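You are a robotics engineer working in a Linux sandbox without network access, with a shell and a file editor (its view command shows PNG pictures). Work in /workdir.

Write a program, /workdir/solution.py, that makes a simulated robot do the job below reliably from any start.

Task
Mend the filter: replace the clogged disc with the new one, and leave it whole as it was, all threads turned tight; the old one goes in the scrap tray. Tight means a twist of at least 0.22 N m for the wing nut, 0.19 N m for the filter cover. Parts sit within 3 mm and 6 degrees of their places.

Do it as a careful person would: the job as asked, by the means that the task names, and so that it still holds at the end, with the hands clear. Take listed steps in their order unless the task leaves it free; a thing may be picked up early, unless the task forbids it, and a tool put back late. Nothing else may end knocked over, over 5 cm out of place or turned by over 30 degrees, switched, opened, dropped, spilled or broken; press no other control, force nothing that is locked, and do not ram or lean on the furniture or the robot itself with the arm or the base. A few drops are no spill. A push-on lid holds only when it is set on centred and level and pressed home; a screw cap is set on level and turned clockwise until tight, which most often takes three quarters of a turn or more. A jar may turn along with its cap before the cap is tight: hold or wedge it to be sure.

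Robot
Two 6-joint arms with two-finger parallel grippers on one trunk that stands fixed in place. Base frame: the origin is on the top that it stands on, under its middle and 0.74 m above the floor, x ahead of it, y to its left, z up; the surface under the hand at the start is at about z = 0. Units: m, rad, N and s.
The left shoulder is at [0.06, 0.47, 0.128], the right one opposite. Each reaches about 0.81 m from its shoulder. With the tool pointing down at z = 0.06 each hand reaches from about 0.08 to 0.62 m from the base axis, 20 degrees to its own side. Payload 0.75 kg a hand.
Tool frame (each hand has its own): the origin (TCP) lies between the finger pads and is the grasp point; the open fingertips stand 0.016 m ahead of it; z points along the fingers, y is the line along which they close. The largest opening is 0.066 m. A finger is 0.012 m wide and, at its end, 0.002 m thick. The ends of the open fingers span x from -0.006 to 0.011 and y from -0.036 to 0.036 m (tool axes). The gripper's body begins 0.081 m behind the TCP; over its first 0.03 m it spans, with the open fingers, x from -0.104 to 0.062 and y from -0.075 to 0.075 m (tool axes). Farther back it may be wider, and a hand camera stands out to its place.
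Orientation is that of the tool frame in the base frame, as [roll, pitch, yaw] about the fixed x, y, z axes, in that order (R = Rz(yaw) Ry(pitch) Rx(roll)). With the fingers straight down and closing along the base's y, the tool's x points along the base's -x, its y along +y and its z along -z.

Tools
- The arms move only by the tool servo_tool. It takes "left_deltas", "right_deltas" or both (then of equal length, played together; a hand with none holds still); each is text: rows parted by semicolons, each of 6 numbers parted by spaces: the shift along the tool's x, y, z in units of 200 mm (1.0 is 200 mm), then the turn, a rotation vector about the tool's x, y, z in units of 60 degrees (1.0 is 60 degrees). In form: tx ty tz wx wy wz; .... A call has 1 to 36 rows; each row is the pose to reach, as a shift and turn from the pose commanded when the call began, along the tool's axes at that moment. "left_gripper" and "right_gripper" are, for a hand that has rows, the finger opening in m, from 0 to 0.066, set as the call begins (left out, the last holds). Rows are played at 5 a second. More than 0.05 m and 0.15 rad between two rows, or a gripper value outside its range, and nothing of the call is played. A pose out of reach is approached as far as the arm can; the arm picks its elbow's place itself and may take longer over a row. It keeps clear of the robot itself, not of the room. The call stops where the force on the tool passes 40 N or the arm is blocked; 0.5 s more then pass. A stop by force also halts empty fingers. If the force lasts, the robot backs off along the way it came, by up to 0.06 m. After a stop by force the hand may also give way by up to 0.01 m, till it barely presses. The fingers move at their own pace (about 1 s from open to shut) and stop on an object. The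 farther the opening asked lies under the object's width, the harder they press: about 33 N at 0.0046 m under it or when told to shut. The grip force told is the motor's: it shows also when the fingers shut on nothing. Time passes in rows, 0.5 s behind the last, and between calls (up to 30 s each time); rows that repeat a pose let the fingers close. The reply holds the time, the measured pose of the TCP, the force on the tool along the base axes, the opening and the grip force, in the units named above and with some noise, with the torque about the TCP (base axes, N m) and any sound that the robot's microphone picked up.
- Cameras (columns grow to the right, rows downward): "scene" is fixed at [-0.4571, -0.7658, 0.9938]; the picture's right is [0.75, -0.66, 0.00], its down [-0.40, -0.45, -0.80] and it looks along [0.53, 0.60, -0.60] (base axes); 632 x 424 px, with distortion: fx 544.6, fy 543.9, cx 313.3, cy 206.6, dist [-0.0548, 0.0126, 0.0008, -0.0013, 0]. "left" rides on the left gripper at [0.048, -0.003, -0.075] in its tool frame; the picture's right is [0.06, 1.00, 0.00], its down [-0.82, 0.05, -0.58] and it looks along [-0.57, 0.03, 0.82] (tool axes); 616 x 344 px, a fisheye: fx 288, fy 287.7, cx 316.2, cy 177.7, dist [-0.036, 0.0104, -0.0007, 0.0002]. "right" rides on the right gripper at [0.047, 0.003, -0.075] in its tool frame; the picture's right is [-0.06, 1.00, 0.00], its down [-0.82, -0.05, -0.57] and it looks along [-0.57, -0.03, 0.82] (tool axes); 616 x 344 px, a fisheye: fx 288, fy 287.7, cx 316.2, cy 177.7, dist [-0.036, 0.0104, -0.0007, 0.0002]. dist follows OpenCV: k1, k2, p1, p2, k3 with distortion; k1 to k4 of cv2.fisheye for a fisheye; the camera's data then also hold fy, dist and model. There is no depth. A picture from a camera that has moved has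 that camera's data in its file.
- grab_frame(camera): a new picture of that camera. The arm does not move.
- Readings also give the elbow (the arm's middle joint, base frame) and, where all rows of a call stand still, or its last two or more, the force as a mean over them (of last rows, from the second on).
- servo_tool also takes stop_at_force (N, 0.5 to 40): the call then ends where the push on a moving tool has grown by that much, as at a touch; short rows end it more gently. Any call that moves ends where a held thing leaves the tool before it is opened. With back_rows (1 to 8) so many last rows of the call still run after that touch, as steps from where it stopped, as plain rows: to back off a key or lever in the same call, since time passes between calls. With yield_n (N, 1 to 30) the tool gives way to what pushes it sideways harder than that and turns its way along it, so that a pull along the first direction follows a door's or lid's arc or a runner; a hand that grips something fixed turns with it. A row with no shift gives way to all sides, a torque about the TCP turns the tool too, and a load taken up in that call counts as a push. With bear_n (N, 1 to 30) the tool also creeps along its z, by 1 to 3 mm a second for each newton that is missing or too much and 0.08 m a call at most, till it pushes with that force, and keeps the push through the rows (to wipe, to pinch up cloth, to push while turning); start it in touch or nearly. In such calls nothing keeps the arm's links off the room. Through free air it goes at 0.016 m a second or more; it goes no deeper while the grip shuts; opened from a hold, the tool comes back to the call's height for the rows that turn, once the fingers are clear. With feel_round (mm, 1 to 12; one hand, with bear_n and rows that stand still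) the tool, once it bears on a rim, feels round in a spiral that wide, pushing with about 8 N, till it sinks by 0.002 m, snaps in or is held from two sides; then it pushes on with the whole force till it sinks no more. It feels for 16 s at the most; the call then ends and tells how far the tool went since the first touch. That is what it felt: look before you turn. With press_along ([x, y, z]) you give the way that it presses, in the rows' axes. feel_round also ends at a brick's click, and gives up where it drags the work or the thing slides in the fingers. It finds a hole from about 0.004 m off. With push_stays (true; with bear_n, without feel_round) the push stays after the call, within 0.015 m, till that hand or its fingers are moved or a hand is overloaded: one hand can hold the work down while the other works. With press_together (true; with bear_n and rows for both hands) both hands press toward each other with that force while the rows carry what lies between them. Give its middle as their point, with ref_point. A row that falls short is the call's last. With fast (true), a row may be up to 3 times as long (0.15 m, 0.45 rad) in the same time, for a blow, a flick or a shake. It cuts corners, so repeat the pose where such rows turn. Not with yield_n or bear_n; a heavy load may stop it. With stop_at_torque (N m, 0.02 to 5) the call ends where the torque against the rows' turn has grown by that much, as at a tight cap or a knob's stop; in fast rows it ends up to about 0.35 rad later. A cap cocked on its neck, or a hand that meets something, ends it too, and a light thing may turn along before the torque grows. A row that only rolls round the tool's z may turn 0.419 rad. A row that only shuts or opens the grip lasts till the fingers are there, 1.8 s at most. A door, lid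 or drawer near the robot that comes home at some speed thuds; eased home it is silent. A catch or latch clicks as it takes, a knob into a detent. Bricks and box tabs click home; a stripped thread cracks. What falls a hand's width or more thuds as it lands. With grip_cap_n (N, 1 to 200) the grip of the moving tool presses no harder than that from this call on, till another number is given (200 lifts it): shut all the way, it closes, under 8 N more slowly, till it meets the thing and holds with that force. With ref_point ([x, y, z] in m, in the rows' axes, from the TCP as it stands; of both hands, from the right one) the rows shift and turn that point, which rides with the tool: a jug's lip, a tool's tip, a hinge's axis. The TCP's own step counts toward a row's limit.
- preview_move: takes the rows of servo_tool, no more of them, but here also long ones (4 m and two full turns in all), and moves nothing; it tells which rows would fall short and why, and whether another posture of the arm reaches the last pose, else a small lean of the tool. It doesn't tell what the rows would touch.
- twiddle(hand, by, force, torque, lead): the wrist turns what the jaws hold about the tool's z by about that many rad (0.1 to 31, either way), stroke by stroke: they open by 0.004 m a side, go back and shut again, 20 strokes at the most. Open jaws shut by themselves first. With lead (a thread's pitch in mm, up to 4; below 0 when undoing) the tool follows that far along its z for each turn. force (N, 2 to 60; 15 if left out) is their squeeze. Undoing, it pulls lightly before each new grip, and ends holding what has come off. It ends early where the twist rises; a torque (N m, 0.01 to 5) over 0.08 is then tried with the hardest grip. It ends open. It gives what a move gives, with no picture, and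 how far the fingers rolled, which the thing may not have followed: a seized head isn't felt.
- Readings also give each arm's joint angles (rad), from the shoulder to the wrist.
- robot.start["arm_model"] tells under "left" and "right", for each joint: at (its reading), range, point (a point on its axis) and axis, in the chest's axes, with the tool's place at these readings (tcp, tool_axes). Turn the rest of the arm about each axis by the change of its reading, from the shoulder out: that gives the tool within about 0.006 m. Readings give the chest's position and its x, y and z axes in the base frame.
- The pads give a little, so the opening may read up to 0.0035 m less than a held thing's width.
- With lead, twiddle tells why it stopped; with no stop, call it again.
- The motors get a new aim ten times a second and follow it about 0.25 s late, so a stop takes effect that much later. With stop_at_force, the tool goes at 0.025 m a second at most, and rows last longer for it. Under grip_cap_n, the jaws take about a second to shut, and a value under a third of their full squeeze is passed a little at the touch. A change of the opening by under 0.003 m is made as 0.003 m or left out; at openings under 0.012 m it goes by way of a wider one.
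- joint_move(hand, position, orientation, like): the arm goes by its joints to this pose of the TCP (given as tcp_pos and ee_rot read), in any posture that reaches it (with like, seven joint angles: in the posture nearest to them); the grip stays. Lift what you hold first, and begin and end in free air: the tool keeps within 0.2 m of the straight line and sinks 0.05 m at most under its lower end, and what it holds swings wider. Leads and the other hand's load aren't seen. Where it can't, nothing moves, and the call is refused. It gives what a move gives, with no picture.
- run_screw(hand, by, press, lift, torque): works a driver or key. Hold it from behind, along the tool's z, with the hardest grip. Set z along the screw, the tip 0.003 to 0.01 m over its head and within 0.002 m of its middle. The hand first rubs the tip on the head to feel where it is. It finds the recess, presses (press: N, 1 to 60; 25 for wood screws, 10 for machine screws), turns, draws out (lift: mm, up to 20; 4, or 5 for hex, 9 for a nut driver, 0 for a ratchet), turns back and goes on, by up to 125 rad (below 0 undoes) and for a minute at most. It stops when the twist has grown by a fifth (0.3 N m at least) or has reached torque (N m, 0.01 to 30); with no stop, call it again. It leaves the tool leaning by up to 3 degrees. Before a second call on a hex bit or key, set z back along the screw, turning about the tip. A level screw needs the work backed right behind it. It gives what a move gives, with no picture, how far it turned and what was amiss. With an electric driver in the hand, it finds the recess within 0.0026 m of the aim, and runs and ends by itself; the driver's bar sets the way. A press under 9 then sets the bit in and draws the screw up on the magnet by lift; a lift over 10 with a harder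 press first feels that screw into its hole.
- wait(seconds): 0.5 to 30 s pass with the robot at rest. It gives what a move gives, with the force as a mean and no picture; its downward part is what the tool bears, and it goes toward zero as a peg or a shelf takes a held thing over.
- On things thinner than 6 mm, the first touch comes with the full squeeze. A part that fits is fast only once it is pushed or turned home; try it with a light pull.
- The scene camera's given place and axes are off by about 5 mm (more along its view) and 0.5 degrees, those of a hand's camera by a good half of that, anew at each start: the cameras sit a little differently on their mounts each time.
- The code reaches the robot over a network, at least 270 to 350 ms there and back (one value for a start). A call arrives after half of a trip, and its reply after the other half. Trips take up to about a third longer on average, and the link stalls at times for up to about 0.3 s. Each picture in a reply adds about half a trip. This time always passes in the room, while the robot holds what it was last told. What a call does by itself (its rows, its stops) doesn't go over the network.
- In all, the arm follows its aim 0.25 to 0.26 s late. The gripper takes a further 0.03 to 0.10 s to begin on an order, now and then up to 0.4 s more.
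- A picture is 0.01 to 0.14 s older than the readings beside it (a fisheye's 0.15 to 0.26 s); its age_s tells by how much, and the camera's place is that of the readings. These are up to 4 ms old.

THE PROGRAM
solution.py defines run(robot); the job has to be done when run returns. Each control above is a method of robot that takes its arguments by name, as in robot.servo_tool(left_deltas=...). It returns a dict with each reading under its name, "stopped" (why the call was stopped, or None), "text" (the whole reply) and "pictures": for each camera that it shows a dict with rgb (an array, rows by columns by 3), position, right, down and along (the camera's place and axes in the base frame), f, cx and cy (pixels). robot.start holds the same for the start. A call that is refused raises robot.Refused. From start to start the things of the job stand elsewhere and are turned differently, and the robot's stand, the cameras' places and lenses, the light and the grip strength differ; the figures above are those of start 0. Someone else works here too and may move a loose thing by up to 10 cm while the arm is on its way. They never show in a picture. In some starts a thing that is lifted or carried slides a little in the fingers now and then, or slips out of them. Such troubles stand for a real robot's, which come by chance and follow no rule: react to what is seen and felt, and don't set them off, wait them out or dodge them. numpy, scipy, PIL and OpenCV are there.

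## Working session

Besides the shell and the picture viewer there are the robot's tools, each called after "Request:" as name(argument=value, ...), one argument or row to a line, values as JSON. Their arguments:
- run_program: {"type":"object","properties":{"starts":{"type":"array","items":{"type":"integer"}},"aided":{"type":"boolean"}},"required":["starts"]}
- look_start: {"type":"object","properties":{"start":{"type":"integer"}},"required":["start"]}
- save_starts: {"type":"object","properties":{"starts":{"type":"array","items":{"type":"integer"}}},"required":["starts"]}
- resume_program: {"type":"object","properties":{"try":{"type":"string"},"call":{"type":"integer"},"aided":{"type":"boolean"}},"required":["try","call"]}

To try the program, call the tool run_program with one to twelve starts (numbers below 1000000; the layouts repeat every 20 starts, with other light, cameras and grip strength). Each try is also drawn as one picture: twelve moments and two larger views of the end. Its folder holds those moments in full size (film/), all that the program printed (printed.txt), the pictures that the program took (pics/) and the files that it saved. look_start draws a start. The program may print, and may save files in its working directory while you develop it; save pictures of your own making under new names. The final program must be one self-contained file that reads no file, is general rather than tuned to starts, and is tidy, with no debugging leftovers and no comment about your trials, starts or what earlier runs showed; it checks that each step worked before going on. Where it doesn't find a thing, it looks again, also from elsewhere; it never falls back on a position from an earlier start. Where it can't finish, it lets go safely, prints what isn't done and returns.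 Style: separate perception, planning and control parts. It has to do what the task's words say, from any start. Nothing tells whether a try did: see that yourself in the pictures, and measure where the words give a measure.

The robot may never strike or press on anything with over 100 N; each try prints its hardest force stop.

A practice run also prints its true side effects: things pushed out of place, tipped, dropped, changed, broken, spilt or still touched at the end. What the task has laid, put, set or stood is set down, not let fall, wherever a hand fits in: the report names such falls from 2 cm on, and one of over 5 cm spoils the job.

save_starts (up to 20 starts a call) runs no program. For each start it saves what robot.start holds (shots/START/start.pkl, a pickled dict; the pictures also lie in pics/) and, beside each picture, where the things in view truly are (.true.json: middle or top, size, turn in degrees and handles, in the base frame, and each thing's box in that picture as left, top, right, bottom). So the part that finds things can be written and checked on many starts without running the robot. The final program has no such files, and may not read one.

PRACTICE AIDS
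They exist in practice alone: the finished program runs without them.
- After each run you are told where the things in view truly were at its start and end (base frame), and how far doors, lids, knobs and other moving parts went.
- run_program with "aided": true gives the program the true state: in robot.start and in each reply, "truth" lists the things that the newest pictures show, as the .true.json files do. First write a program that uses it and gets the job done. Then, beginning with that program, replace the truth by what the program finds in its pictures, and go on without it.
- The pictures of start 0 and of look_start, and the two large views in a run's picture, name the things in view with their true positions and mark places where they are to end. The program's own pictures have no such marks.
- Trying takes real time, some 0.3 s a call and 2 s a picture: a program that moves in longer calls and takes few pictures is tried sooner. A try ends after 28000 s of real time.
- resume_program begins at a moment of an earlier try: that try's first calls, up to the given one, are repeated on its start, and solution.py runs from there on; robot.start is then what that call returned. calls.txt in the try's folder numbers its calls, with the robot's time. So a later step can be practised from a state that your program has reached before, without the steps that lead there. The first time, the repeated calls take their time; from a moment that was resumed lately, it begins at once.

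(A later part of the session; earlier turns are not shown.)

```bash
cd /workdir; cat src/p5_plan.py src/p6_arm.py
```

```text
# ----------------------------------------------------------------------------
# Planning: room, grasps, places and routes
# ----------------------------------------------------------------------------

class Block:
    """An upright obstacle: a box with rounded corners, whose front (toward its -x) may lean back."""

    def __init__(self, place, top, radius=0.0, size=(0.0, 0.0), lean=0.0):
        self.inverse = np.linalg.inv(upright(at(place[:3, 3], 0), yaw_of(place)))
        self.top, self.radius, self.half, self.lean = top, radius, np.array(size) / 2, lean

    def distance(self, points):
        local = transform(self.inverse, points)
        aside = np.linalg.norm(np.maximum(np.abs(local[..., :2]) - self.half, 0), axis=-1) - self.radius
        above = local[..., 2] - self.top
        gap = np.where((aside > 0) & (above > 0), np.hypot(aside, above), np.maximum(aside, above))
        if self.lean:
            gap = np.maximum(gap, local[..., 2] * np.sin(self.lean) - (local[..., 0] + self.half[0]) * np.cos(self.lean))
        return gap


class Scene:
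    """What is known to stand on the bench."""

    def __init__(self):
        self.filter = self.tray = self.leaflet = self.free = None
        self.parts, self.shunned = [], []
        self.robot = [Block(upright([0, 0, 0]), 0.1, 0.047),
                      Block(upright([-0.1, 0, 0], np.pi), 0.7, size=(0.3, 0.06), lean=0.38)]
        for shoulder in (upright([0.06, 0.47, 0]), upright([0.06, -0.47, 0])):
            self.robot += [Block(shoulder, 0.015, 0.12), Block(shoulder, 0.18, 0.07)]
        self.unmapped = [Block(upright([0, y + np.sign(y) * 0.25, 0]), 0.1, size=(2, 0.4)) for y in BENCH_Y]

    @property
    def axis(self):
        return self.filter[:2, 3]

    def on_filter(self, part):
        return np.linalg.norm(part.foot[:2] - self.axis) < 0.012 and part.foot[2] > 0.04

    def free_height(self, foot):
        """The height to which a part at `foot` has to rise before it can go sideways."""
        return SPINDLE_TOP + 0.012 if np.linalg.norm(foot[:2] - self.axis) < 0.02 else max(foot[2], 0.03)

    def map_bench(self, views):
        """Notes where the bench is bare, and where the leaflet stands."""
        top = TopView(views, 0.0, "wood")
        bare = ~ndimage.binary_opening(top.share["wood"] < 0.35, iterations=2, border_value=1)
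        self.free = ndimage.distance_transform_edt(np.pad(bare, 1))[1:-1, 1:-1] * top.STEP
        known = Block(self.tray, 1, size=TRAY_SIZE).distance(top.grid) < 0.012
        known |= Block(self.filter, 1, size=BOARD_SIZE).distance(top.grid) < 0.01
        ends = find_leaflet(bare | known | (top.seen == 0), top.grid)
        if ends is not None:
            along = ends[1] - ends[0]
            inward = np.arctan2(-along[0], along[1])
            middle = (ends[0] + ends[1]) / 2 + 0.1 * heading(inward)
            self.leaflet = Block(upright(at(middle, 0), inward), 0.27, size=(0.2, np.linalg.norm(along) + 0.01), lean=0.4)
            note('leaflet', ends, np.degrees(inward))  #DEV

    def bare_around(self, xy):
        return self.free[tuple(((np.asarray(xy) - [BENCH_X[0], BENCH_Y[0]]) / TopView.STEP).astype(int))]

    def floor_at(self, xy):
        """The height of what a thing at this place would stand on."""
        for place, size, level in ((self.filter, BOARD_SIZE, BOARD_TOP), (self.tray, TRAY_SIZE, TRAY_FLOOR)):
            if Block(place, 1, size=size).distance(at(xy, 0)) <= 0:
                return level
        return 0.0

    def blocks(self, but=None):
        blocks = self.robot + self.unmapped + ([self.leaflet] if self.leaflet else [])
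        if self.filter is not None:
            blocks += [Block(self.filter, BOARD_TOP, size=BOARD_SIZE), Block(self.filter, 0.046, 0.018, (0.17, 0)),
                       Block(self.filter, NECK_TOP, 0.031), Block(self.filter, SPINDLE_TOP, 0.008)]
        if self.tray is not None:
            length, width = TRAY_SIZE
            for side in (-0.5, 0.5):
                blocks += [Block(self.tray @ upright([0, side * (width - 0.006), 0]), TRAY_RIM, 0.003, (length, 0)),
                           Block(self.tray @ upright([side * (length - 0.006), 0, 0]), TRAY_RIM, 0.003, (0, width))]
        parts = [self.block_of(part) for part in self.parts if part is not but and part.pose is not None]
        return blocks + parts + self.shunned

    def block_of(self, part):
        height, radius = part.shape.height, part.shape.radius + 0.001
        if part.lying:
            return Block(part.pose @ upright([0, 0, height / 2]), 2 * radius, size=(2 * radius, height))
        return Block(self.filter if self.on_filter(part) else part.pose, part.foot[2] + height, radius)

    def gaps(self, points, but=None):
        """How far the points stay from each obstacle."""
        return np.array([block.distance(points).min() for block in self.blocks(but)])

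    def vacant(self, xy, but):
        return self.gaps(at(xy, self.floor_at(xy) + 0.008), but).min() > 0.005


def hand_outline(opening):
    """Points on the fingers, the gripper's body, its camera and the wrist, in the tool's frame."""
    fingers = [[x * wide + 0.002, side * (opening / 2 + y * thick), z]
               for wide, thick, z in ((0.007, 0.003, 0.016), (0.012, 0.013, -0.002), (0.017, 0.023, -0.02), (0.028, 0.04, -0.055))
               for x in (-1, 1) for y in (0, 1) for side in (-1, 1)]
    body = [[x, y, z] for z, count in ((-0.081, 14), (-0.111, 7)) for x in np.linspace(-0.104, 0.062, count + 1)
            for y in np.linspace(-0.075, 0.075, count) if abs(y) < 0.06 or abs(x) < 0.045]
    camera = [[0.07, y, -0.07] for y in (-0.02, 0, 0.02)]
    return np.vstack([fingers, body, camera] + [circle(0.05, 12) + [0, 0, z] for z in (-0.16, -0.21)])


def grasp_pose(arm, part, tilt, turn, foot=None):
    """The tool's pose when its pads hold a part where it is, or else upright at `foot`."""
    T = arm.pose_at(part.hold_point if foot is None else foot + [0, 0, part.hold], tilt, turn)
    return pose(T[:3, 3] - PAD_DEPTH * T[:3, 2], T[:3, :3])


def square_turn(arm, part):
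    """A turn at which the fingers close along the part's own x axis: on the tips of wings, or across a lying part."""
    return wrap(yaw_of(part.pose) + np.pi / 2 - arm.bearing(part.hold_point))


def wing_turn(arm, part, least):
    """The like within half a turn above `least`."""
    return least + (square_turn(arm, part) - least) % np.pi


def grasp_cost(arm, scene, part, T, rise=HOVER):
    """How cramped and how stretched the arm is at a grasp and up to `rise` above it; infinite if it can't be done."""
    points = transform(T, hand_outline(OPEN))
    gaps = scene.gaps(points, but=part)
    if min(gaps.min(), points[:, 2].min()) < 0.001 or arm.reach(T) is None or (highest := arm.reach(raised(T, rise))) is None:
        return np.inf
    return (ramp(gaps, 0.02, 0) ** 2).sum() + 2 * ramp(arm.kinematics.stretch(highest), 0.88, 1) ** 2


def best_turn(arm, scene, part, tilt, foot=None, turns=TURNS):
    """The turn at which the hand has most room round a part: its cost (infinite if none will do) and the turn."""
    place = part.foot if foot is None else foot
    rise = max(HOVER, scene.free_height(place) - place[2])
    costs = [grasp_cost(arm, scene, part, grasp_pose(arm, part, tilt, turn, foot), rise) + 0.05 * abs(turn) for turn in turns]
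    return min(costs), turns[np.argmin(costs)]


def grasp_turns(arm, part):
    """The turns at which a part can be taken."""
    if part.lying:
        return [square_turn(arm, part)]
    return wing_turn(arm, part, -np.pi) + np.array([0, np.pi]) if part.winged else ANY_TURN


def parking_place(arm, scene, part, tilt, taker=None):
    """A bare place with room for the hand, and for the arm that is to take the part up again: cost, turn and place.

    Places near the filter are preferred, but for a tall part those well aside of everything else."""
    side = np.sign((taker or arm).kinematics.shoulder[1])
    wanted = np.array([0.33, side * 0.44]) if part.tall else scene.axis + [-0.02, side * 0.14]
    places = np.array([[x, y, 0] for x in np.arange(-0.03, 0.45, 0.015) for y in np.arange(-0.48, 0.49, 0.015)])
    room = np.minimum(np.min([block.distance(places) for block in scene.blocks(but=part)], 0),
                      [scene.bare_around(place[:2]) for place in places])
    costs = 1.5 * np.linalg.norm(places[:, :2] - wanted, axis=1) + ramp(room, 0.055, 0.03)
    for other in scene.parts:
        if part.tall and other is not part and other.pose is not None:
            costs += ramp(np.linalg.norm(places[:, :2] - other.foot[:2], axis=1), 0.18, 0.08)
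    best = np.inf, None, None
    for cost, foot in sorted(zip(costs[room > 0.03], places[room > 0.03]), key=lambda pair: pair[0]):
        if cost > best[0] - 0.03:
            break
        more, turn = best_turn(arm, scene, part, tilt, foot, TURNS if part.lying else TURNS[:5])
        if taker and np.isfinite(more):
            more += best_turn(taker, scene, part, part.tilts[0], foot, TURNS[:5])[0]
        if cost + more < best[0]:
            best = cost + more, turn, foot
    return best


def plan_carry(hands, scene, part, foot=None, awkward=False):
    """The hand, its tilt and its two turns for carrying a part to a place, or else to a parking place."""
    options = []
    for order, hand in enumerate(hands):
        for tilt in ANY_TILT if awkward else part.tilts:
            cost, first = best_turn(hand.arm, scene, part, tilt, turns=grasp_turns(hand.arm, part))
            tilt_upright = tilt + lean_of(part.pose)
            cost += 0.5 * abs(tilt_upright - part.tilts[0]) + 0.3 * order
            if tilt_upright < 1.6 and cost < min([option[0] for option in options], default=np.inf):
                more, second, *_ = (parking_place(hand.arm, scene, part, tilt_upright) if foot is None
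                                    else best_turn(hand.arm, scene, part, tilt_upright, foot))
                options.append((cost + more, hand, tilt, first, second))
    cost, *plan = min(options, key=lambda option: option[0], default=[np.inf])
    note('plan', part.name, round(cost, 2), *((plan[0].arm.hand, np.degrees(plan[1:])) if np.isfinite(cost) else ''))  #DEV
    return plan if np.isfinite(cost) else None


def lookouts(arm, spot):
    """Poses from which the hand's camera has a good view of a place, each from another side."""
    for turn in (-1.2, 0.0, 1.2):
        for tilt in (0.0, 0.2, 0.4, 0.6):
            axes = arm.pose_at(spot, tilt, turn)[:3, :3]
            sight = axes @ [-0.3, 0, 0.95]
            camera = spot + sight * (0.34 - spot[2]) / sight[2]
            T = pose(at(camera - axes @ CAMERA_SEAT, 0.27), axes)
            if T[0, 3] > 0.06 and arm.reach(T) is not None:
                yield T
                break


def route(arm, scene, target, outline, but=None):
    """A joint path to a pose: straight up, across as low as there is room, and straight down."""
    start, best = arm.tool, (0.004, None)
    for height in np.arange(max(start[2, 3], target[2, 3]), 0.4, 0.015):
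        ends = []
        for T in (start, target):
            across = at(heading(arm.bearing(T[:3, 3]) - np.pi / 2), 0)
            leaning = (pose(at(T[:3, 3], height), rotation(across * lean) @ T[:3, :3]) for lean in (0, 0.2, 0.4, 0.6))
            ends.append(next((T for T in leaning if arm.reach(T) is not None), None))
        if ends[0] is None or ends[1] is None:
            continue
        up = arm.line(arm.joints, ends[0])
        over = arm.swing(up[-1], arm.reach(ends[1]))
        points = np.vstack([transform(arm.kinematics.forward(q + arm.errors.joints), outline) for q in over])
        room = min(scene.gaps(points, but).min(), points[:, 2].min())
        if room > best[0]:
            down = arm.line(over[-1], target)
            best = room, up + over + over[-1:] + down + down[-1:]
        if room > 0.016:
            break
    if best[1] is None:
        raise Trouble("no way to get there")
    return best[1]


# ----------------------------------------------------------------------------
# Control: one arm
# ----------------------------------------------------------------------------

class Link:
    """The robot, and its latest readings."""

    def __init__(self, robot):
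        self.robot = robot
        self.reading = robot.start

    def call(self, name, **arguments):
        try:
            reply = getattr(self.robot, name)(**arguments)
        except self.robot.Refused as refusal:
            raise Trouble(f"{name} was refused: {refusal}") from None
        if "left_tcp_pos" in reply:
            self.reading = reply
        return reply


class Drag:
    """How far the soft joints trail their aims, by sag and by friction; refined with every free move."""

    SAG = np.array([0, 0.0033, 0.0028, 0, 0.003, 0])
    FRICTION = np.array([0.003, 0.004, 0.002, 0.003, 0.003, 0.004])
    LOAD_FRICTION = np.array([0, 0.0018, 0.0015, 0, 0.002, 0])

    def __init__(self, kinematics):
        self.kinematics = kinematics
        self.extra = np.zeros((6, 2))
        self.spread = np.tile(np.eye(2) * 0.004 ** 2, (6, 1, 1))

    def lead(self, q, way):
        """How far each joint's aim has to lie ahead of it to move it the given way (-1, 0, 1)."""
        T, points, axes = self.kinematics.chain(q)
        weights = [((points[1] + points[2]) / 2, 7.8), ((points[2] + points[4]) / 2, 6.9),
                   (T[:3, 3] - 0.12 * T[:3, 2], 8.8)]
        load = np.zeros(6)
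        for joint, first in ((1, 0), (2, 1), (4, 2)):
            load[joint] = sum(np.cross(p - points[joint], [0, 0, -w]) @ axes[joint] for p, w in weights[first:])
        friction = np.maximum(self.FRICTION + self.LOAD_FRICTION * np.abs(load) + self.extra[:, 1], 0)
        return self.extra[:, 0] - self.SAG * load + way * friction

    def doubt(self, sag, friction=0.0):
        self.spread += np.diag([sag, friction]) ** 2

    def learn(self, way, miss):
        for joint in np.nonzero(way)[0]:
            slope = np.array([1, way[joint]])
            gain = self.spread[joint] @ slope / (slope @ self.spread[joint] @ slope + 0.001 ** 2)
            self.extra[joint] += gain * np.clip(miss[joint], -0.03, 0.03)
            self.spread[joint] -= np.outer(gain, slope @ self.spread[joint])


class Arm:
    """Moves a hand to true poses: it allows for the joints' offsets, sag and friction."""

    STILL = 0.0012
    GRAIN = np.array([0.01, 0.01, 0.01, 0.03, 0.03, 0.1])

    def __init__(self, link, hand):
        start = link.robot.start
        self.link, self.hand = link, hand
        self.kinematics = Kinematics(start["arm_model"][hand],
                                     pose(start["chest position"], np.array(start["chest axes"]).T))
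        self.errors = ArmErrors(self.kinematics)
        self.drag = Drag(self.kinematics)
        self.aim, self.anchored = self.joints, False

    # -- readings

    def read(self, name):
        return self.link.reading[f"{self.hand}_{name}"]

    @property
    def tool_read(self):
        return pose(self.read("tcp_pos"), Rotation.from_euler("xyz", self.read("ee_rot")).as_matrix())

    @property
    def joints(self):
        """The joint readings, sharpened by the finer reading of the tool's position."""
        q = np.array(self.read("joint angles"))[Kinematics.JOINTS]
        T, J = self.kinematics.jacobian(q)
        trust = np.array([5, 5, 5, 0.4, 0.4, 0.4])
        A = J * trust[:, None]
        return q + np.linalg.solve(A.T @ A + np.eye(6), A.T @ (pose_gap(self.tool_read, T) * trust))

    @property
    def tool(self):
        return self.kinematics.forward(self.joints + self.errors.joints)

    @property
    def width(self):
        return self.read("grip_width")

    @property
    def twist(self):
        """The torque about the vertical that the wrist's motor reports."""
        return self.read("moment")[2]

    @property
    def pull(self):
        """The upward force that the arm's motors report."""
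        return -self.read("ft_force")[2]

    def look(self):
        """A picture of the hand's camera, taken at rest and placed at its true pose."""
        for _ in range(3):
            before = self.tool_read[:3, 3]
            self.link.call("wait", seconds=0.5)
            if np.linalg.norm(self.tool_read[:3, 3] - before) < 0.002:
                break
        view = View(self.link.call("grab_frame", camera=self.hand)["pictures"][self.hand])
        view.hand, view.joints, view.tool_read, view.width = self.hand, self.joints, self.tool_read, self.width
        self.errors.place(view)
        return view

    # -- poses

    def bearing(self, point):
        return self.kinematics.bearing(point)

    def pose_at(self, point, tilt=0.0, turn=0.0, roll=0.0):
        """The tool at a point with its fingers down, leaning forward by `tilt`.

        Forward is away from the shoulder, turned by `turn` about the vertical."""
        axes = rotation([0, 0, self.bearing(point) + turn]) @ rotation([0, -tilt, 0]) @ np.diag([-1.0, 1, -1])
        return pose(point, axes @ rotation([0, 0, roll]))

    def reach(self, target):
        """Joint readings at which the tool truly has this pose, or None if it is out of reach."""
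        q = self.kinematics.reach(target)
        return None if q is None else q - self.errors.joints

    def solve(self, target, seed=None):
        """The like for a pose close to known joint readings."""
        seed = self.joints if seed is None else seed
        q = self.kinematics.inverse(target, seed + self.errors.joints)
        return None if q is None else q - self.errors.joints

    # -- motion

    def anchor(self):
        """Sets the commanded pose, from which all rows count, to a known value."""
        aim = self.joints + self.drag.lead(self.joints, 0)
        T = self.kinematics.forward(aim)
        self.link.call("joint_move", hand=self.hand, position=T[:3, 3].tolist(), like=self.read("joint angles"),
                       orientation=Rotation.from_matrix(T[:3, :3]).as_euler("xyz").tolist())
        self.aim, self.anchored = aim, True

    def spaced(self, aims):
        """The aims, with more put in between wherever a row would be too long."""
        spaced = [self.aim]
        for aim in aims:
            gap = pose_gap(self.kinematics.forward(aim), self.kinematics.forward(spaced[-1]))
            turn = 0.14 if np.any(aim[:5] != spaced[-1][:5]) else 0.4
            count = 1 + int(max(np.linalg.norm(gap[:3]) / 0.045, np.linalg.norm(gap[3:]) / turn))
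            spaced += list(np.linspace(spaced[-1], aim, count + 1)[1:])
        return spaced[1:]

    def play(self, aims, **options):
        """Plays joint aims as rows, in as few calls as can be."""
        aims = self.spaced(aims)
        for batch in (aims[first:first + 36] for first in range(0, len(aims), 36)):
            base = np.linalg.inv(self.kinematics.forward(self.aim))
            steps = [base @ self.kinematics.forward(aim) for aim in batch]
            rows = [np.r_[T[:3, 3] / 0.2, rotation_vector(T[:3, :3]) / (np.pi / 3)] for T in steps]
            options[f"{self.hand}_deltas"] = "; ".join(" ".join(f"{v:.5f}" for v in row) for row in rows)
            reply = self.link.call("servo_tool", **options)
            self.aim = batch[-1]
            if reply["stopped"]:
                self.aim, self.anchored = self.joints, False
                self.drag.doubt(0.005)
                break
        return reply

    def drive(self, path, learn=True, **options):
        """Leads the joints along a path of joint readings."""
        start = q = self.joints
        aim, way, aims = self.aim, np.zeros(6), []
        for goal in path:
            moving = np.abs(goal - q) > self.STILL
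            way = np.where(moving, np.sign(goal - q), way)
            q = np.where(moving, goal, q)
            aim = np.where(way != 0, q + self.drag.lead(q, way), aim)
            aims.append(aim)
        reply = self.play(aims, **options)
        if reply["stopped"]:
            return reply
        travel = min(np.abs(q - start)[:5].max(), 0.5)
        self.drag.doubt(0.0005 + 0.006 * travel, 0.0003 + 0.003 * travel)
        if learn:
            self.drag.learn(way, q - self.joints)
        return reply

    def line(self, q, target, step=0.025, turn=0.1):
        """Joint path along which the tool goes straight to the target."""
        start = self.kinematics.forward(q + self.errors.joints)
        gap = pose_gap(target, start)
        count = int(max(1, np.ceil(np.linalg.norm(gap[:3]) / step), np.ceil(np.linalg.norm(gap[3:]) / turn)))
        path = []
        for part in np.arange(1, count + 1) / count:
            q = self.solve(pose(start[:3, 3] + gap[:3] * part, rotation(gap[3:] * part) @ start[:3, :3]), q)
            if q is None:
                raise Trouble("out of reach")
            path.append(q)
        return path

    def swing(self, start, end, step=0.03, turn=0.11):
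        """Joint path on which all joints go evenly from one set of readings to another."""
        poses = [self.kinematics.forward(q) for q in np.linspace(start, end, 21)]
        gaps = np.array([pose_gap(b, a) for a, b in zip(poses, poses[1:])])
        rows = 20 * max(np.linalg.norm(gaps[:, :3], axis=1).max() / step, np.linalg.norm(gaps[:, 3:], axis=1).max() / turn)
        return list(np.linspace(start, end, int(rows) + 2)[1:])

    def move(self, *targets, step=0.025, **options):
        path = []
        for target in targets:
            path += self.line(path[-1] if path else self.joints, target, step)
        return self.drive(path + path[-1:], **options)

    def settle(self, target, aside, height, tries=4):
        """Closes in on a pose; the light wrist joints take up what the heavy ones leave over."""
        for _ in range(tries):
            q = self.joints
            T, J = self.kinematics.jacobian(q + self.errors.joints)
            gap = pose_gap(target, T)
            allowed = np.array([aside, aside, height, 0.012, 0.012, 0.03])
            if np.all(np.abs(gap) < allowed):
                break
            A = J / allowed[:, None]
            change = np.linalg.solve(A.T @ A + np.diag(self.GRAIN ** -2.0), A.T @ (gap / allowed))
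            self.drive([q + change] * 2)

    def spin(self, roll, turn=0.38, **options):
        """Turns the last joint alone to the given reading, by `turn` in each row."""
        start = self.joints
        end = np.r_[start[:5], roll]
        count = int(abs(roll - start[5]) / turn) + 1
        return self.drive([start + (end - start) * part for part in np.r_[np.linspace(0, 1, count + 1)[1:], 1]], **options)

    def relax(self):
        """Stops pushing against whatever the hand or its load touches."""
        return self.play([self.joints + self.drag.lead(self.joints, 0)])

    def feel_for_hole(self):
        """Bears down lightly and feels round in a spiral till the tool sinks in."""
        self.play([self.aim] * 2, bear_n=5, feel_round=5)
        self.anchor()

    def grip(self, width):
        return self.play([self.aim], **{f"{self.hand}_gripper": width})
```

```bash
cd /workdir; cat src/p7_hand.py
```

```text
# ----------------------------------------------------------------------------
# Control: handling the parts
# ----------------------------------------------------------------------------

class Hand:
    """What one arm does with the parts."""

    NUDGES = [radius * heading(angle) for radius in (0.002, 0.004) for angle in np.radians([0, 180, 90, 270, 45, 225, 135, 315])]

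    def __init__(self, arm, scene):
        self.arm, self.scene = arm, scene
        self.side = np.sign(arm.kinematics.shoulder[1])
        self.part = self.grasp = None
        self.threading, self.axes = False, {}

    @property
    def tilt(self):
        """How far the hand leans forward when the part in it is upright."""
        return np.arctan2(-self.grasp[0, 2], -self.grasp[2, 2])

    def axis_for(self, part):
        """The filter's axis as this hand has seen it in handling parts of the same shape."""
        return self.axes.get(part.shape, self.scene.axis)

    # -- moving about

    def check(self, reply, expected=None):
        """Notices a part that has left the fingers, and a move that was cut short."""
        stop = reply["stopped"]
        if self.part and stop:
            self.arm.link.call("wait", seconds=1.0)
        if self.part and self.arm.width < self.part.width - 0.006:
            part, foot, self.part = self.part, self.held_foot(), None
            part.pose = upright(at(foot, 0))
            raise Trouble(f"the {part.name} slipped out of the fingers")
        if stop and not (expected and expected in stop):
            raise Trouble(f"a move {stop}")
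        return bool(stop)

    def travel(self, target):
        if not self.arm.anchored:
            self.arm.anchor()
        outline = hand_outline(self.arm.width)
        if self.part:
            outline = np.vstack([outline, transform(self.grasp, self.part.shape.hull)])
        self.check(self.arm.drive(route(self.arm, self.scene, target, outline, but=self.part)))

    def move(self, *targets, **options):
        self.check(self.arm.move(*targets, **options))

    def rest(self):
        target = self.arm.pose_at([0.22, 0.33 * self.side, 0.30])
        if np.abs(pose_gap(target, self.arm.tool)).max() > 0.03:
            self.travel(target)

    def draw_back(self):
        """Opens the fingers and takes them up from whatever they are near."""
        self.release()
        for rise in (HOVER, 0.02, 0.01):
            if self.arm.reach(raised(self.arm.tool, rise)) is not None:
                self.move(raised(self.arm.tool, rise), learn=False)
                break
        if self.arm.width < OPEN - 0.003:
            self.release()

    def look_around(self, spot):
        views = []
        for target in lookouts(self.arm, spot):
            self.travel(target)
            view = self.arm.look()
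            views.append(view.without(transform(view.tool @ self.grasp, self.part.shape.hull)) if self.part else view)
        return views

    # -- taking

    def hover(self, part, tilt, turn):
        """A picture of a part from just above its grasp."""
        self.travel(raised(grasp_pose(self.arm, part, tilt, turn), HOVER))
        return self.arm.look()

    def confirm(self, part, view):
        """Makes sure that a picture shows the part where it is thought to be, and notes its exact place."""
        fit = fit_resting([view], part, part.pose)
        shift = np.linalg.norm(fit.pose[:2, 3] - part.foot[:2])
        if fit.quality < 0.6 or (self.scene.on_filter(part) and shift > 0.005):
            part.missed.append(part.foot)
            raise Trouble(f"the {part.name} is not where it should be")
        part.pose = pose(at(fit.pose[:3, 3], part.foot[2]), fit.pose[:3, :3])
        if self.scene.on_filter(part) and not part.perched:
            self.axes.setdefault(part.shape, part.foot[:2].copy())

    def sight(self, part, tilt, turn):
        self.confirm(part, self.hover(part, tilt, turn))

    def poise(self, part, turn):
        """Brings the open fingers round a threaded part, pointing straight down."""
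        self.sight(part, part.tilts[0], turn)
        self.move(raised(grasp_pose(self.arm, part, 0, turn), 0.002), step=0.012 if part.winged else 0.025)

    def seize(self, part, tilt, turn):
        """Brings the open fingers round a part, and shuts them."""
        target = grasp_pose(self.arm, part, tilt, turn)
        gap = pose_gap(target, self.arm.tool)
        if gap[2] < -0.025:
            self.move(raised(target, 0.022), target, step=0.012, learn=False)
        elif np.abs(gap).max() > 0.02 or np.abs(gap[:3]).max() > 0.0015:
            self.move(target, step=0.012, learn=False)
        if self.arm.tool[2, 3] > target[2, 3] + 0.006:
            self.move(target, step=0.012, learn=False)
        if self.arm.tool[2, 3] > target[2, 3] + 0.006:
            if not self.scene.on_filter(part):
                self.scene.shunned += [Block(upright(tip), tip[2], 0.003) for tip in transform(self.arm.tool, FINGERTIPS)]
            raise Trouble(f"the fingers met something beside the {part.name}")
        self.arm.settle(target, 0.0011, 0.0025 if part.thread else 0.0015)
        if abs(self.arm.tool[2, 3] - target[2, 3]) > (0.003 if part.thread else 0.002):
            self.arm.settle(target, 0.0025, 0.0015)
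        grasp = np.linalg.inv(self.arm.tool) @ part.pose
        self.arm.grip(0.0)
        note('seized', part.name, self.arm.width, pose_gap(self.arm.tool, target) * [1000, 1000, 1000, 57.3, 57.3, 57.3])  #DEV
        if abs(self.arm.width - part.width) > 0.003:
            raise Trouble(f"the fingers did not shut on the {part.name}")
        grasp[1, 3] -= transform(grasp, [0, 0, part.hold])[1]
        self.part, self.grasp = part, grasp

    def release(self, opening=OPEN):
        self.part, self.threading = None, False
        self.arm.grip(opening)

    def loosen(self, part):
        """Opens the fingers just enough to turn them round a part."""
        self.release(part.width + 0.018)

    def lift(self):
        """Lifts the held part clear of the bench or of the spindle."""
        foot = self.held_foot()
        if self.scene.free_height(foot) > foot[2]:
            self.move(raised(self.arm.tool, self.scene.free_height(foot) - foot[2]), step=0.015)

    def take(self, part, tilt, turn):
        self.sight(part, tilt, turn)
        self.seize(part, tilt, wing_turn(self.arm, part, turn - np.pi / 2) if part.winged or part.lying else turn)
        part.done = False
        self.lift()

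    # -- putting

    def held_foot(self):
        return (self.arm.tool @ self.grasp)[:3, 3]

    def pose_for(self, foot, turn):
        """The tool's pose at which the held part stands level at `foot`."""
        axes = self.arm.pose_at(foot, self.tilt, turn)[:3, :3]
        up = axes @ self.grasp[:3, 2]
        axes = rotation(np.cross(up, [0, 0, 1]) / np.sinc(np.arccos(min(up[2], 1)) / np.pi)) @ axes
        return pose(foot - axes @ self.grasp[:3, 3], axes)

    def measure(self):
        """Looks at how the part lies in the fingers; returns the picture, or None if that did not show it."""
        view = self.arm.look()
        self.check({"stopped": None})
        found = fit_held(view, self.part, self.grasp)
        if found is None:
            return None
        self.grasp = found
        return view

    def lower(self, foot, turn):
        """Lowers the held part toward a place; tells whether it got there."""
        self.move(self.pose_for(foot, turn), step=0.01, learn=False)
        note('lower', foot * 1000, (self.held_foot() - foot) * 1000)  #DEV
        return self.held_foot()[2] < foot[2] + 0.005

    def leave(self, foot):
        """Lets go of the part, draws back, and sees that it stands at `foot`."""
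        part = self.part
        part.pose = upright(foot, yaw_of(self.arm.tool @ self.grasp))
        self.arm.relax()
        self.draw_back()
        view = self.arm.look()
        self.confirm(part, view)
        return view

    def present(self, foot, turn):
        """Holds the part just above a place, and looks at it."""
        self.travel(self.pose_for(foot + [0, 0, 0.03], turn))
        return self.measure()

    def set_down(self, foot, turn):
        if not self.lower(foot - [0, 0, 0.0015], turn) and self.held_foot()[2] > foot[2] + 0.008:
            self.scene.shunned.append(Block(upright(foot), 0.02, 0.02))
            raise Trouble(f"the {self.part.name} met something on its way down")
        return self.leave(foot)

    def park(self, taker=None):
        """Sets the held part down on a free place of the bench."""
        _, turn, foot = parking_place(self.arm, self.scene, self.part, self.tilt, taker)
        if foot is None:
            raise Trouble(f"there is no room to set the {self.part.name} down")
        self.present(foot, turn)
        self.set_down(foot, turn)

    def align(self, turn):
        """Holds the part right over the spindle; returns the spindle's axis."""
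        axis = self.axis_for(self.part)
        self.travel(self.pose_for(at(axis, SPINDLE_TOP + 0.012), turn))
        if self.measure() is None:
            raise Trouble(f"the {self.part.name} has shifted in the fingers")
        above = self.pose_for(at(axis, SPINDLE_TOP + 0.005), turn)
        self.move(above)
        self.arm.settle(above, 0.0008, 0.003)
        return axis

    def slip_on(self, turn):
        """Lowers the held part over the spindle as far as it goes; where it catches, it is tried a little aside."""
        middle = axis = self.align(turn)
        drop, nudges = SPINDLE_TOP - self.part.entry + 0.0015, list(self.NUDGES)
        for level in SPINDLE_TOP - np.linspace(0, drop, int(drop / 0.017) + 2)[1:]:
            while not self.lower(at(middle, level), turn):
                if not nudges:
                    raise Trouble(f"the {self.part.name} does not go over the spindle")
                clear, before, middle = self.held_foot()[2] + 0.004, middle, axis + nudges.pop(0)
                self.move(*(self.pose_for(at(xy, clear), turn) for xy in (before, middle)), learn=False)
                self.arm.settle(self.pose_for(at(middle, clear), turn), 0.0008, 0.003, tries=2)
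        self.leave(at(axis, self.part.entry))

    # -- threads

    def roll_for(self, part, turn):
        joints = self.arm.reach(grasp_pose(self.arm, part, 0, turn))
        if joints is None:
            raise Trouble(f"the {part.name} is out of reach")
        return joints[5]

    def unhand(self, part):
        """Takes the open fingers up from a threaded part, to where the camera sees it."""
        self.release()
        self.wind_to(part, 0)
        self.move(raised(grasp_pose(self.arm, part, part.tilts[0], 0), HOVER))

    def wind_to(self, part, turn):
        """Rolls the hand about the axis of a threaded part."""
        self.check(self.arm.spin(self.roll_for(part, turn)))

    def stroke(self, turn, pace, **options):
        """Turns the held part along its thread; tells whether the twist ended the stroke."""
        part, before, self.threading = self.part, self.arm.joints[5], True
        reply = self.arm.spin(self.roll_for(part, turn), pace, learn=False, **options)
        self.follow(before)
        note('stroke', round(np.degrees(self.arm.joints[5] - before)), part.foot * 1000, self.arm.twist, self.arm.width)  #DEV
        return self.check(reply, expected="torque")

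    def follow(self, roll):
        """Notes how far the held part has gone along its thread since the wrist stood at `roll`."""
        turned = self.side * (self.arm.joints[5] - roll)
        self.part.pose = self.part.pose @ upright([0, 0, self.part.thread.pitch * turned / (2 * np.pi)], turned)
        self.part.pose[2, 3] = np.clip(self.part.foot[2], self.part.seat - 0.001, self.part.seat + self.part.thread.length)

    def comes_free(self):
        """Tries the held part with a light pull, and puts it back."""
        home = self.arm.tool
        self.arm.relax()
        before = self.arm.tool
        for rise in (0.005, 0.008, 0.011):
            self.move(raised(before, rise), learn=False)
            risen = self.arm.tool[2, 3] - before[2, 3]
            note('pull', rise, round(risen * 1000, 1), self.arm.pull)  #DEV
            if risen > 0.003 or self.arm.pull > FIRM_PULL:
                break
        self.threading = risen < 0.003 or self.arm.pull > FIRM_PULL
        self.check(self.arm.relax() if self.threading else self.arm.move(home, learn=False))
        return not self.threading

    def unscrew(self, part):
        """Turns a part till it is off its thread; ends holding it."""
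        thread, part.done = part.thread, False
        for count in range(thread.strokes):
            start = wing_turn(self.arm, part, -2.9) if part.winged else -thread.swing
            self.wind_to(part, start)
            self.seize(part, 0, start)
            self.stroke(thread.swing, 0.38 if count else 0.14)
            if part.foot[2] > part.seat + 0.88 * thread.length and self.comes_free():
                return
            self.loosen(part)
        raise Trouble(f"the {part.name} does not come off")

    def start_nut(self, turn):
        """Feels the held nut onto the spindle's end and turns it till the thread holds it."""
        nut = self.part
        for _ in range(3):
            axis = self.align(turn)
            self.lower(at(axis, nut.entry + 0.001), turn)
            if self.held_foot()[2] > nut.entry + 0.0015:
                self.arm.feel_for_hole()
                note('felt', (self.held_foot() - at(axis, nut.entry)) * 1000, self.arm.pull)  #DEV
            self.move(raised(self.arm.tool, -0.0015), learn=False)
            nut.pose = upright(at(axis, nut.entry), yaw_of(self.arm.tool @ self.grasp))
            stiff = self.stroke(-2.6, 0.1, stop_at_torque=0.15)
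            if not stiff and not self.comes_free():
                return self.loosen(nut)
            self.stroke(turn + 0.3, 0.2)
            self.threading = False
        raise Trouble(f"the {nut.name} does not take the thread")

    def screw(self, part):
        """Turns a part that sits on its thread till it is tight; ends with the fingers open."""
        thread = part.thread
        for count in range(thread.strokes):
            start = wing_turn(self.arm, part, 2.9 - np.pi) if part.winged else thread.swing
            self.wind_to(part, start)
            self.seize(part, 0, start)
            far = part.foot[2] - thread.pitch * thread.swing / np.pi > part.seat + 0.0015
            stiff = self.stroke(-thread.swing, 0.3 if far and count else 0.1, stop_at_torque=0.15 if far else 0.1)
            tight = (stiff or self.arm.twist > 0.2) and self.tighten()
            self.loosen(part)
            if tight:
                return
        raise Trouble(f"the {part.name} does not get tight")

    def tighten(self):
        """Turns on in ever smaller steps; tells whether the twist got well past what makes the thread tight."""
        wanted, before, tight = 1.5 * self.part.thread.tight + WRIST_FRICTION, self.arm.joints[5], False
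        for _ in range(40):
            step = 0.015 + 0.025 * ramp(abs(self.arm.twist), wanted, 0)
            aim = self.arm.aim - [0, 0, 0, 0, 0, self.side * step]
            if tight or abs(aim[5]) > 2.95:
                break
            self.check(self.arm.play([aim] * 3))
            tight = self.arm.twist > wanted
            note('tighten', self.arm.twist, round(np.degrees(self.arm.joints[5] - before), 1))  #DEV
        self.follow(before)
        self.check(self.arm.play([np.r_[self.arm.aim[:5], self.arm.joints[5]]]))
        return tight
```

```bash
cd /workdir; cat src/p8_job.py; cat src/build.sh; cat exp/w7.py; cat exp/devtools.py
```

```text
# ----------------------------------------------------------------------------
# The job
# ----------------------------------------------------------------------------

class Job:
    """Takes the filter apart, swaps the disc and builds the filter up again."""

    TRIES = 8
    SURVEY = [(0.22, 0.33, 0.30, 0, 0, -50), (0.20, 0.22, 0.30, 0, 0, 0), (0.22, 0.13, 0.29, 0, 0, 70),
              (0.22, 0.13, 0.29, 0, 0, 150), (0.20, 0.20, 0.30, 20, 90, 90), (0.22, 0.02, 0.30, 22, 0, 0),
              (0.22, 0.13, 0.29, 0, 0, -70), (0.22, 0.13, 0.29, 0, 0, -150), (0.22, 0.03, 0.30, 22, 0, -165),
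              (0.20, 0.20, 0.30, 20, -90, -165), (0.20, 0.30, 0.30, 0, 0, -100)]

    def __init__(self, robot):
        link = Link(robot)
        self.scene = Scene()
        self.left, self.right = self.hands = [Hand(Arm(link, name), self.scene) for name in ("left", "right")]
        self.cover, self.nut, self.ring, self.new = Cover(), WingNut(), Ring(), Disc("red", 0)
        self.discs = []

    def use(self, hand):
        """Sends the other arm to its rest."""
        for other in self.hands:
            if other is not hand:
                other.rest()
        return hand

    # -- looking

    def survey(self):
        views = []
        for hand in self.hands:
            self.use(hand).rest()
            for x, y, z, *angles in self.SURVEY:
                tilt, turn, roll = np.radians(angles)
                hand.travel(hand.arm.pose_at([x, y * hand.side, z], tilt, turn * hand.side, roll * hand.side))
                views.append(hand.arm.look())
        return views

    def get_bearings(self):
        """Calibrates both arms and maps the bench."""
        scene, errors = self.scene, {hand.arm.hand: hand.arm.errors for hand in self.hands}
        views = self.survey()
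        calibrate(errors, views, None, (25,))
        miss = calibrate(errors, views, Block(find_filter(views), 1, size=BOARD_SIZE), (8, 3))
        note('calibrated', miss, *[np.degrees(e.joints) for e in errors.values()])  #DEV
        keep_views('survey', views)  #DEV
        if miss is None or miss > 0.0015:
            raise Trouble("the pictures of the bench do not agree")
        scene.filter, scene.tray = find_filter(views), find_tray(views)
        if scene.tray is None:
            raise Trouble("the scrap tray is not to be seen")
        scene.map_bench(views)
        for part in (self.cover, self.nut, self.ring):
            part.pose, part.done = raised(scene.filter, part.seat), True
        scene.parts = [self.cover, self.nut, self.ring, self.new]
        self.new.pose = search(views, scene, self.new)
        if self.new.pose is None:
            raise Trouble("the new disc is not to be seen")

    def outlooks(self, spot):
        """Sets of pictures in which to look for a thing: first from close by, then of the whole bench."""
        for hand in sorted(self.hands, key=lambda hand: -hand.side * spot[1]):
            if len(list(lookouts(hand.arm, spot))) > 1 and not any(other.part for other in self.hands if other is not hand):
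                yield self.use(hand).look_around(spot)
        if not any(hand.part for hand in self.hands):
            yield self.survey()

    def find(self, part):
        for views in self.outlooks(part.foot.copy()):
            keep_views('search', views)  #DEV
            found = search(views, self.scene, part)
            if found is not None:
                part.pose = found
                return
        raise Trouble(f"the {part.name} is not to be seen")

    def find_tray(self):
        for views in self.outlooks(self.scene.tray[:3, 3]):
            found = find_tray(views)
            if found is not None:
                self.scene.tray = found
                return
        raise Trouble("the scrap tray is not to be seen")

    # -- taking apart

    def plan(self, part, foot=None, hands=None):
        """How to carry a part. One that stands awkwardly for that is first put elsewhere; so is the cover, if it is in the way."""
        hands, scene = hands or self.hands, self.scene
        plan = plan_carry(hands, scene, part, foot)
        if plan is None and not scene.on_filter(part):
            if not self.shift(part, hands[0]) and np.linalg.norm(self.cover.foot - part.foot) < 0.2:
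                self.shift(self.cover, self.left)
            plan = plan_carry(hands, scene, part, foot)
        if plan is None:
            raise Trouble(f"the {part.name} is out of reach")
        self.use(plan[0])
        return plan

    def shift(self, part, taker):
        """Takes a part in whatever way is possible and puts it where a given hand gets at it; tells whether there was a way."""
        plan = plan_carry(self.hands, self.scene, part, awkward=True)
        if plan is not None:
            hand, tilt, turn, _ = plan
            self.use(hand).take(part, tilt, turn)
            hand.park(taker.arm)
        return plan is not None

    def take_off_cover(self, cover):
        if not self.scene.on_filter(cover):
            return
        hand = self.use(self.left)
        if not cover.perched:
            hand.poise(cover, 0)
            hand.unscrew(cover)
            cover.pose[2, 3] = cover.entry
            hand.unhand(cover)
        hand.take(cover, cover.tilts[0], 0)
        hand.park()

    def take_off_nut(self, nut):
        if self.scene.on_filter(nut):
            hand = self.use(self.left)
            hand.poise(nut, np.pi / 2)
            hand.unscrew(nut)
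            hand.lift()
            hand.park()

    def take_off(self, part):
        if self.scene.on_filter(part):
            hand, tilt, turn, _ = self.plan(part)
            hand.take(part, tilt, turn)
            hand.park()

    def identify(self, layer):
        """Adds the disc that now lies on top of the stack to the known parts."""
        hand, disc = self.use(self.left), Disc("dull", layer)
        disc.pose = place = upright(at(hand.axis_for(disc), disc.seat))
        view = hand.hover(disc, disc.tilts[0], 0)
        disc = Disc(top_colour(view, disc.foot + [0, 0, DISC.height]), layer)
        disc.pose, disc.done = place, disc.colour != "dull"
        hand.confirm(disc, view)
        self.discs.append(disc)
        self.scene.parts.append(disc)

    def scrap(self, disc):
        hand, tilt, turn, _ = self.plan(disc, at(self.scene.tray[:3, 3], TRAY_FLOOR))
        hand.take(disc, tilt, turn)
        for _ in range(3):
            foot = at(self.scene.tray[:3, 3], TRAY_FLOOR)
            cost, turn = best_turn(hand.arm, self.scene, disc, tilt, foot)
            if not np.isfinite(cost):
                break
            view = hand.present(foot, turn) or hand.arm.look()
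            if over_tray(view, view.tool @ hand.grasp):
                view = hand.set_down(foot, turn)
                disc.done = over_tray(view, disc.pose)
                break
            self.find_tray()
        if not disc.done:
            raise Trouble("the clogged disc did not get into the tray")

    # -- putting together

    def fetch(self, part, hands=None):
        """Takes up a part that is to go on the filter; returns the hand, and its turn for that."""
        hand, tilt, first, second = self.plan(part, at(self.scene.axis, part.entry), hands)
        hand.take(part, tilt, first)
        return hand, second

    def put_on(self, part):
        if self.scene.on_filter(part) and not part.perched:
            self.use(self.left).sight(part, part.tilts[0], 0)
        else:
            hand, turn = self.fetch(part)
            hand.slip_on(turn)
        part.done = True

    def put_on_nut(self, nut):
        hand = self.use(self.left)
        if self.scene.on_filter(nut) and not nut.perched:
            hand.poise(nut, np.pi / 2)
        else:
            self.fetch(nut, [hand])
            hand.start_nut(np.pi / 2)
        hand.screw(nut)
        hand.draw_back()
        self.check_seat(hand, nut, self.take_off_nut)

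    def put_on_cover(self, cover):
        hand = self.use(self.left)
        if not self.scene.on_filter(cover) or cover.perched:
            self.fetch(cover, [hand])
            hand.slip_on(0)
        hand.poise(cover, 0)
        hand.screw(cover)
        hand.unhand(cover)
        self.check_seat(hand, cover, self.take_off_cover)

    def check_seat(self, hand, part, take_off):
        """Makes sure that a tight part has gone all the way down its thread; if not, it is taken off again."""
        if part.foot[2] > part.seat + 0.003:
            take_off(part)
            raise Trouble(f"the {part.name} got tight too soon")
        part.pose[2, 3] = part.seat
        hand.confirm(part, hand.arm.look())
        part.done = True

    # -- the order of things

    def empty_hands(self):
        for hand in self.hands:
            if hand.part and not hand.threading:
                hand.lift()
                hand.park()
            elif hand.arm.width < OPEN - 0.003 or hand.arm.tool[2, 3] < 0.22:
                hand.draw_back()

    def do(self, step, *arguments):
        """Carries out a step. After a trouble the hands are emptied, the part is looked for, and the step is tried again."""
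        checkpoint(self, step.__name__, arguments)  #DEV
        for count in range(self.TRIES):
            try:
                if count:
                    self.empty_hands()
                    if arguments and isinstance(arguments[0], Part):
                        self.find(arguments[0])
                return step(*arguments)
            except Trouble as trouble:
                note('TROUBLE', trouble)  #DEV
                print(f"Trouble: {trouble}.")
        raise Trouble("too many troubles in one step")

    def mend(self):
        self.do(self.get_bearings)
        self.do(self.take_off_cover, self.cover)
        self.do(self.take_off_nut, self.nut)
        self.do(self.take_off, self.ring)
        for layer in reversed(range(LAYERS)):
            self.do(self.identify, layer)
            if self.discs[-1].colour == "dull":
                break
            self.do(self.take_off, self.discs[-1])
        else:
            raise Trouble("none of the discs looks clogged")
        *sound, clogged = self.discs
        self.do(self.scrap, clogged)
        gather(self)  #DEV
        self.new.seat = clogged.seat
        for part in [self.new, *sound[::-1], self.ring]:
            self.do(self.put_on, part)
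        self.do(self.put_on_nut, self.nut)
        self.do(self.put_on_cover, self.cover)

    def withdraw(self):
        """Sets down whatever is still held, and takes both hands away."""
        self.empty_hands()
        self.use(None)

    def undone(self):
        left = [f"the {part.name} is not in its place" for part in self.scene.parts or [self.new] if not part.done]
        return left + ["the clogged disc is still in the filter"] * all(disc.colour != "dull" for disc in self.discs)


def run(robot):
    robot = recorded(robot)  #DEV
    job = Job(robot)
    for stage in (job.mend, lambda: job.do(job.withdraw)):
        try:
            stage()
        except Trouble as trouble:
            print(f"Stopped: {trouble}.")
    print("Not done: " + "; ".join(job.undone()) + "." if job.undone() else "The filter is mended.")
#!/bin/bash
cd /workdir/src && cat p[0-9]*.py > /workdir/exp/sol.py
if [ "$1" = dev ]; then (cat /workdir/exp/devtools.py; grep -v 'from devtools import' /workdir/exp/sol.py) > /workdir/solution.py; fi
if [ "$1" = final ]; then grep -v '#DEV' /workdir/exp/sol.py > /workdir/solution.py; fi
from off import *
import devtools,os,sys
def state_before(run,call):
    k=max(c for c in (int(os.path.basename(f)[:-4]) for f in glob.glob(f'/workdir/runs/{run}/state/*.pkl')) if c<=call)
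    job,step,args=devtools.restore(f'/workdir/runs/{run}/state/{k}.pkl',vars(sol)); upgrade(job); return job,step,args
def upgrade(job):
    sc=job.scene; sc.unmapped=Scene().unmapped; sc.robot=Scene().robot
    for p in sc.parts:
        p.__dict__.setdefault('missed',[])
        if type(p) is Part: p.__class__=type(part_of(dict(name=p.name,colour=p.colour))); [p.__dict__.pop(k) for k in ('hold','width')]
    for h in job.hands: h.__dict__.pop('tilt',None)
    want=bench_grid(TopView.STEP).shape[:2]
    if sc.free.shape!=want: sc.free=np.pad(sc.free,((want[0]-sc.free.shape[0],0),(0,want[1]-sc.free.shape[1])))
if __name__=='__main__':
  ims=[]
  for run,ks in (('020_start48',(0,1,2)),('020_start40',(0,)),('020_start46',(0,)),('020_start23',(0,2))):
    R=[r for r in fits(run,'views') if r['tag']=='search']
    for k in ks:
        r=R[k]; job,step,args=state_before(run,r['call']); p=args[0]; t=time.time()
        print(run,k,step,p.name,p.foot,len(r['views']))
        T=search(r['views'],job.scene,p); print('   ->',None if T is None else (T[:3,3]*1000,np.degrees(yaw_of(T)),lean_of(T)),round(time.time()-t))
        if T is not None and lean_of(T)>1 and k==1:
            for v in r['views']: ims.append(zoom(v,transform(T,[0,0,0.074]),0.1,450,[transform(T,LYING_COVER.edges(transform(np.linalg.inv(T),v.position))[0])[::2]]))
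  tile(ims,3)
import pickle,builtins,os,time,io,resource
import numpy as np
np.set_printoptions(precision=1,suppress=True,linewidth=200)
ACTIVE=os.path.basename(os.path.dirname(os.getcwd()))=='runs'
_F=None; N=[0]; LAST={}; T0=time.time()
def note(*a):
    global _F
    if ACTIVE:
        if _F is None: _F=open('trace.txt','w')
        builtins.print(*a,file=_F,flush=True)
    elif os.environ.get('NOTE'): builtins.print(*a)
def _keep(v): return {k:x for k,x in v.__dict__.items() if k not in('tints','clear')}
def _append(f,x):
    with open(f,'ab') as o: pickle.dump(x,o)
def keep_views(tag,views):
    if ACTIVE: _append('views.pkl',dict(tag=tag,views=[_keep(v) for v in views],call=N[0],truth=LAST.get('truth')))
def record(kind,part,views,guess,fit):
    if not ACTIVE: return
    if len(views)==1: _append('fits.pkl',dict(kind=kind,name=part.name,colour=part.colour,views=[_keep(v) for v in views],guess=guess.copy(),pose=fit.pose.copy(),quality=fit.quality,call=N[0],truth=LAST.get('truth')))
    ts=[t for t in LAST.get('truth') or [] if t['name']==part.name.replace('new ','') and 'centre' in t]
    if ts:
        c=fit.pose[:3,3]+fit.pose[:3,2]*part.shape.height/2; t=min(ts,key=lambda t:np.linalg.norm(c-t['centre']))
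        note('      truth',t['name'],np.array(t['centre'])*1000,'yaw',t['yaw'],'tilt',t['tilt'],'fit-truth',(c-t['centre'])*1000)
class _P(pickle.Pickler):
    def persistent_id(s,o):
        if type(o).__name__=='Link': return 'link'
        if isinstance(o,type) and o.__module__ in('<run_path>','sol'): return o.__name__
        if type(o).__name__=='Shape':
            for k,v in LAST['globals'].items():
                if v is o: return k
def checkpoint(job,name,arguments):
    note('STEP',name,*[getattr(a,'name',a) for a in arguments],'call',N[0],'real',round(time.time()-T0),'MB',resource.getrusage(resource.RUSAGE_SELF).ru_maxrss//1024)
    if not ACTIVE: return
    LAST['globals']=type(job).mend.__globals__
    os.makedirs('state',exist_ok=True)
    with open(f'state/{N[0]}.pkl','wb') as o: _P(o).dump((job,name,arguments))
def restore(path,g,link=None):
    class U(pickle.Unpickler):
        def persistent_load(s,k): return link if k=='link' else g[k]
    return U(open(path,'rb')).load()
class recorded:
    def __init__(s,robot): s.r=robot; s.start=robot.start; s.Refused=robot.Refused
    def __getattr__(s,name):
        def f(**kw):
            r=getattr(s.r,name)(**kw); N[0]+=1
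            h=kw.get('hand') or kw.get('camera') or ('left' if 'left_deltas' in kw else 'right' if 'right_deltas' in kw else None)
            if 'truth' in r: LAST['truth']=r['truth']
            if name not in('wait','grab_frame') and h:
                extra=[l[:170] for l in r['text'].split('\n') if not l.startswith(('left_','right_','chest','t:')) and 'joints allow' not in l]
                opts={k:v for k,v in kw.items() if not k.endswith('deltas') and k not in('hand','position','like','orientation')}
                note(f"  #{N[0]} {name[:5]} {h[0]} n={kw.get(h+'_deltas','').count(';')+1} {opts or ''} t={r['t']} p={np.array(r[h+'_tcp_pos'])*1000} F={r[h+'_ft_force']} Mz={r[h+'_moment'][2]} w={r[h+'_grip_width']} q6={r[h+'_joint angles'][6]}",*extra)
            elif name=='grab_frame': note(f'  #{N[0]} pic {h}')
            return r
        return f
GATHER=[True]
def gather(job):
    if not (ACTIVE and GATHER[0]): return
    rng=np.random.default_rng(N[0]); checkpoint(job,'gather',())
    for p in (job.nut,job.ring,job.discs[1]):
        a=rng.uniform(0,7); spot=p.foot+rng.uniform(0.05,0.1)*np.array([np.cos(a),np.sin(a),0])
        keep_views(('parked',spot),next(job.outlooks(spot)))
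```

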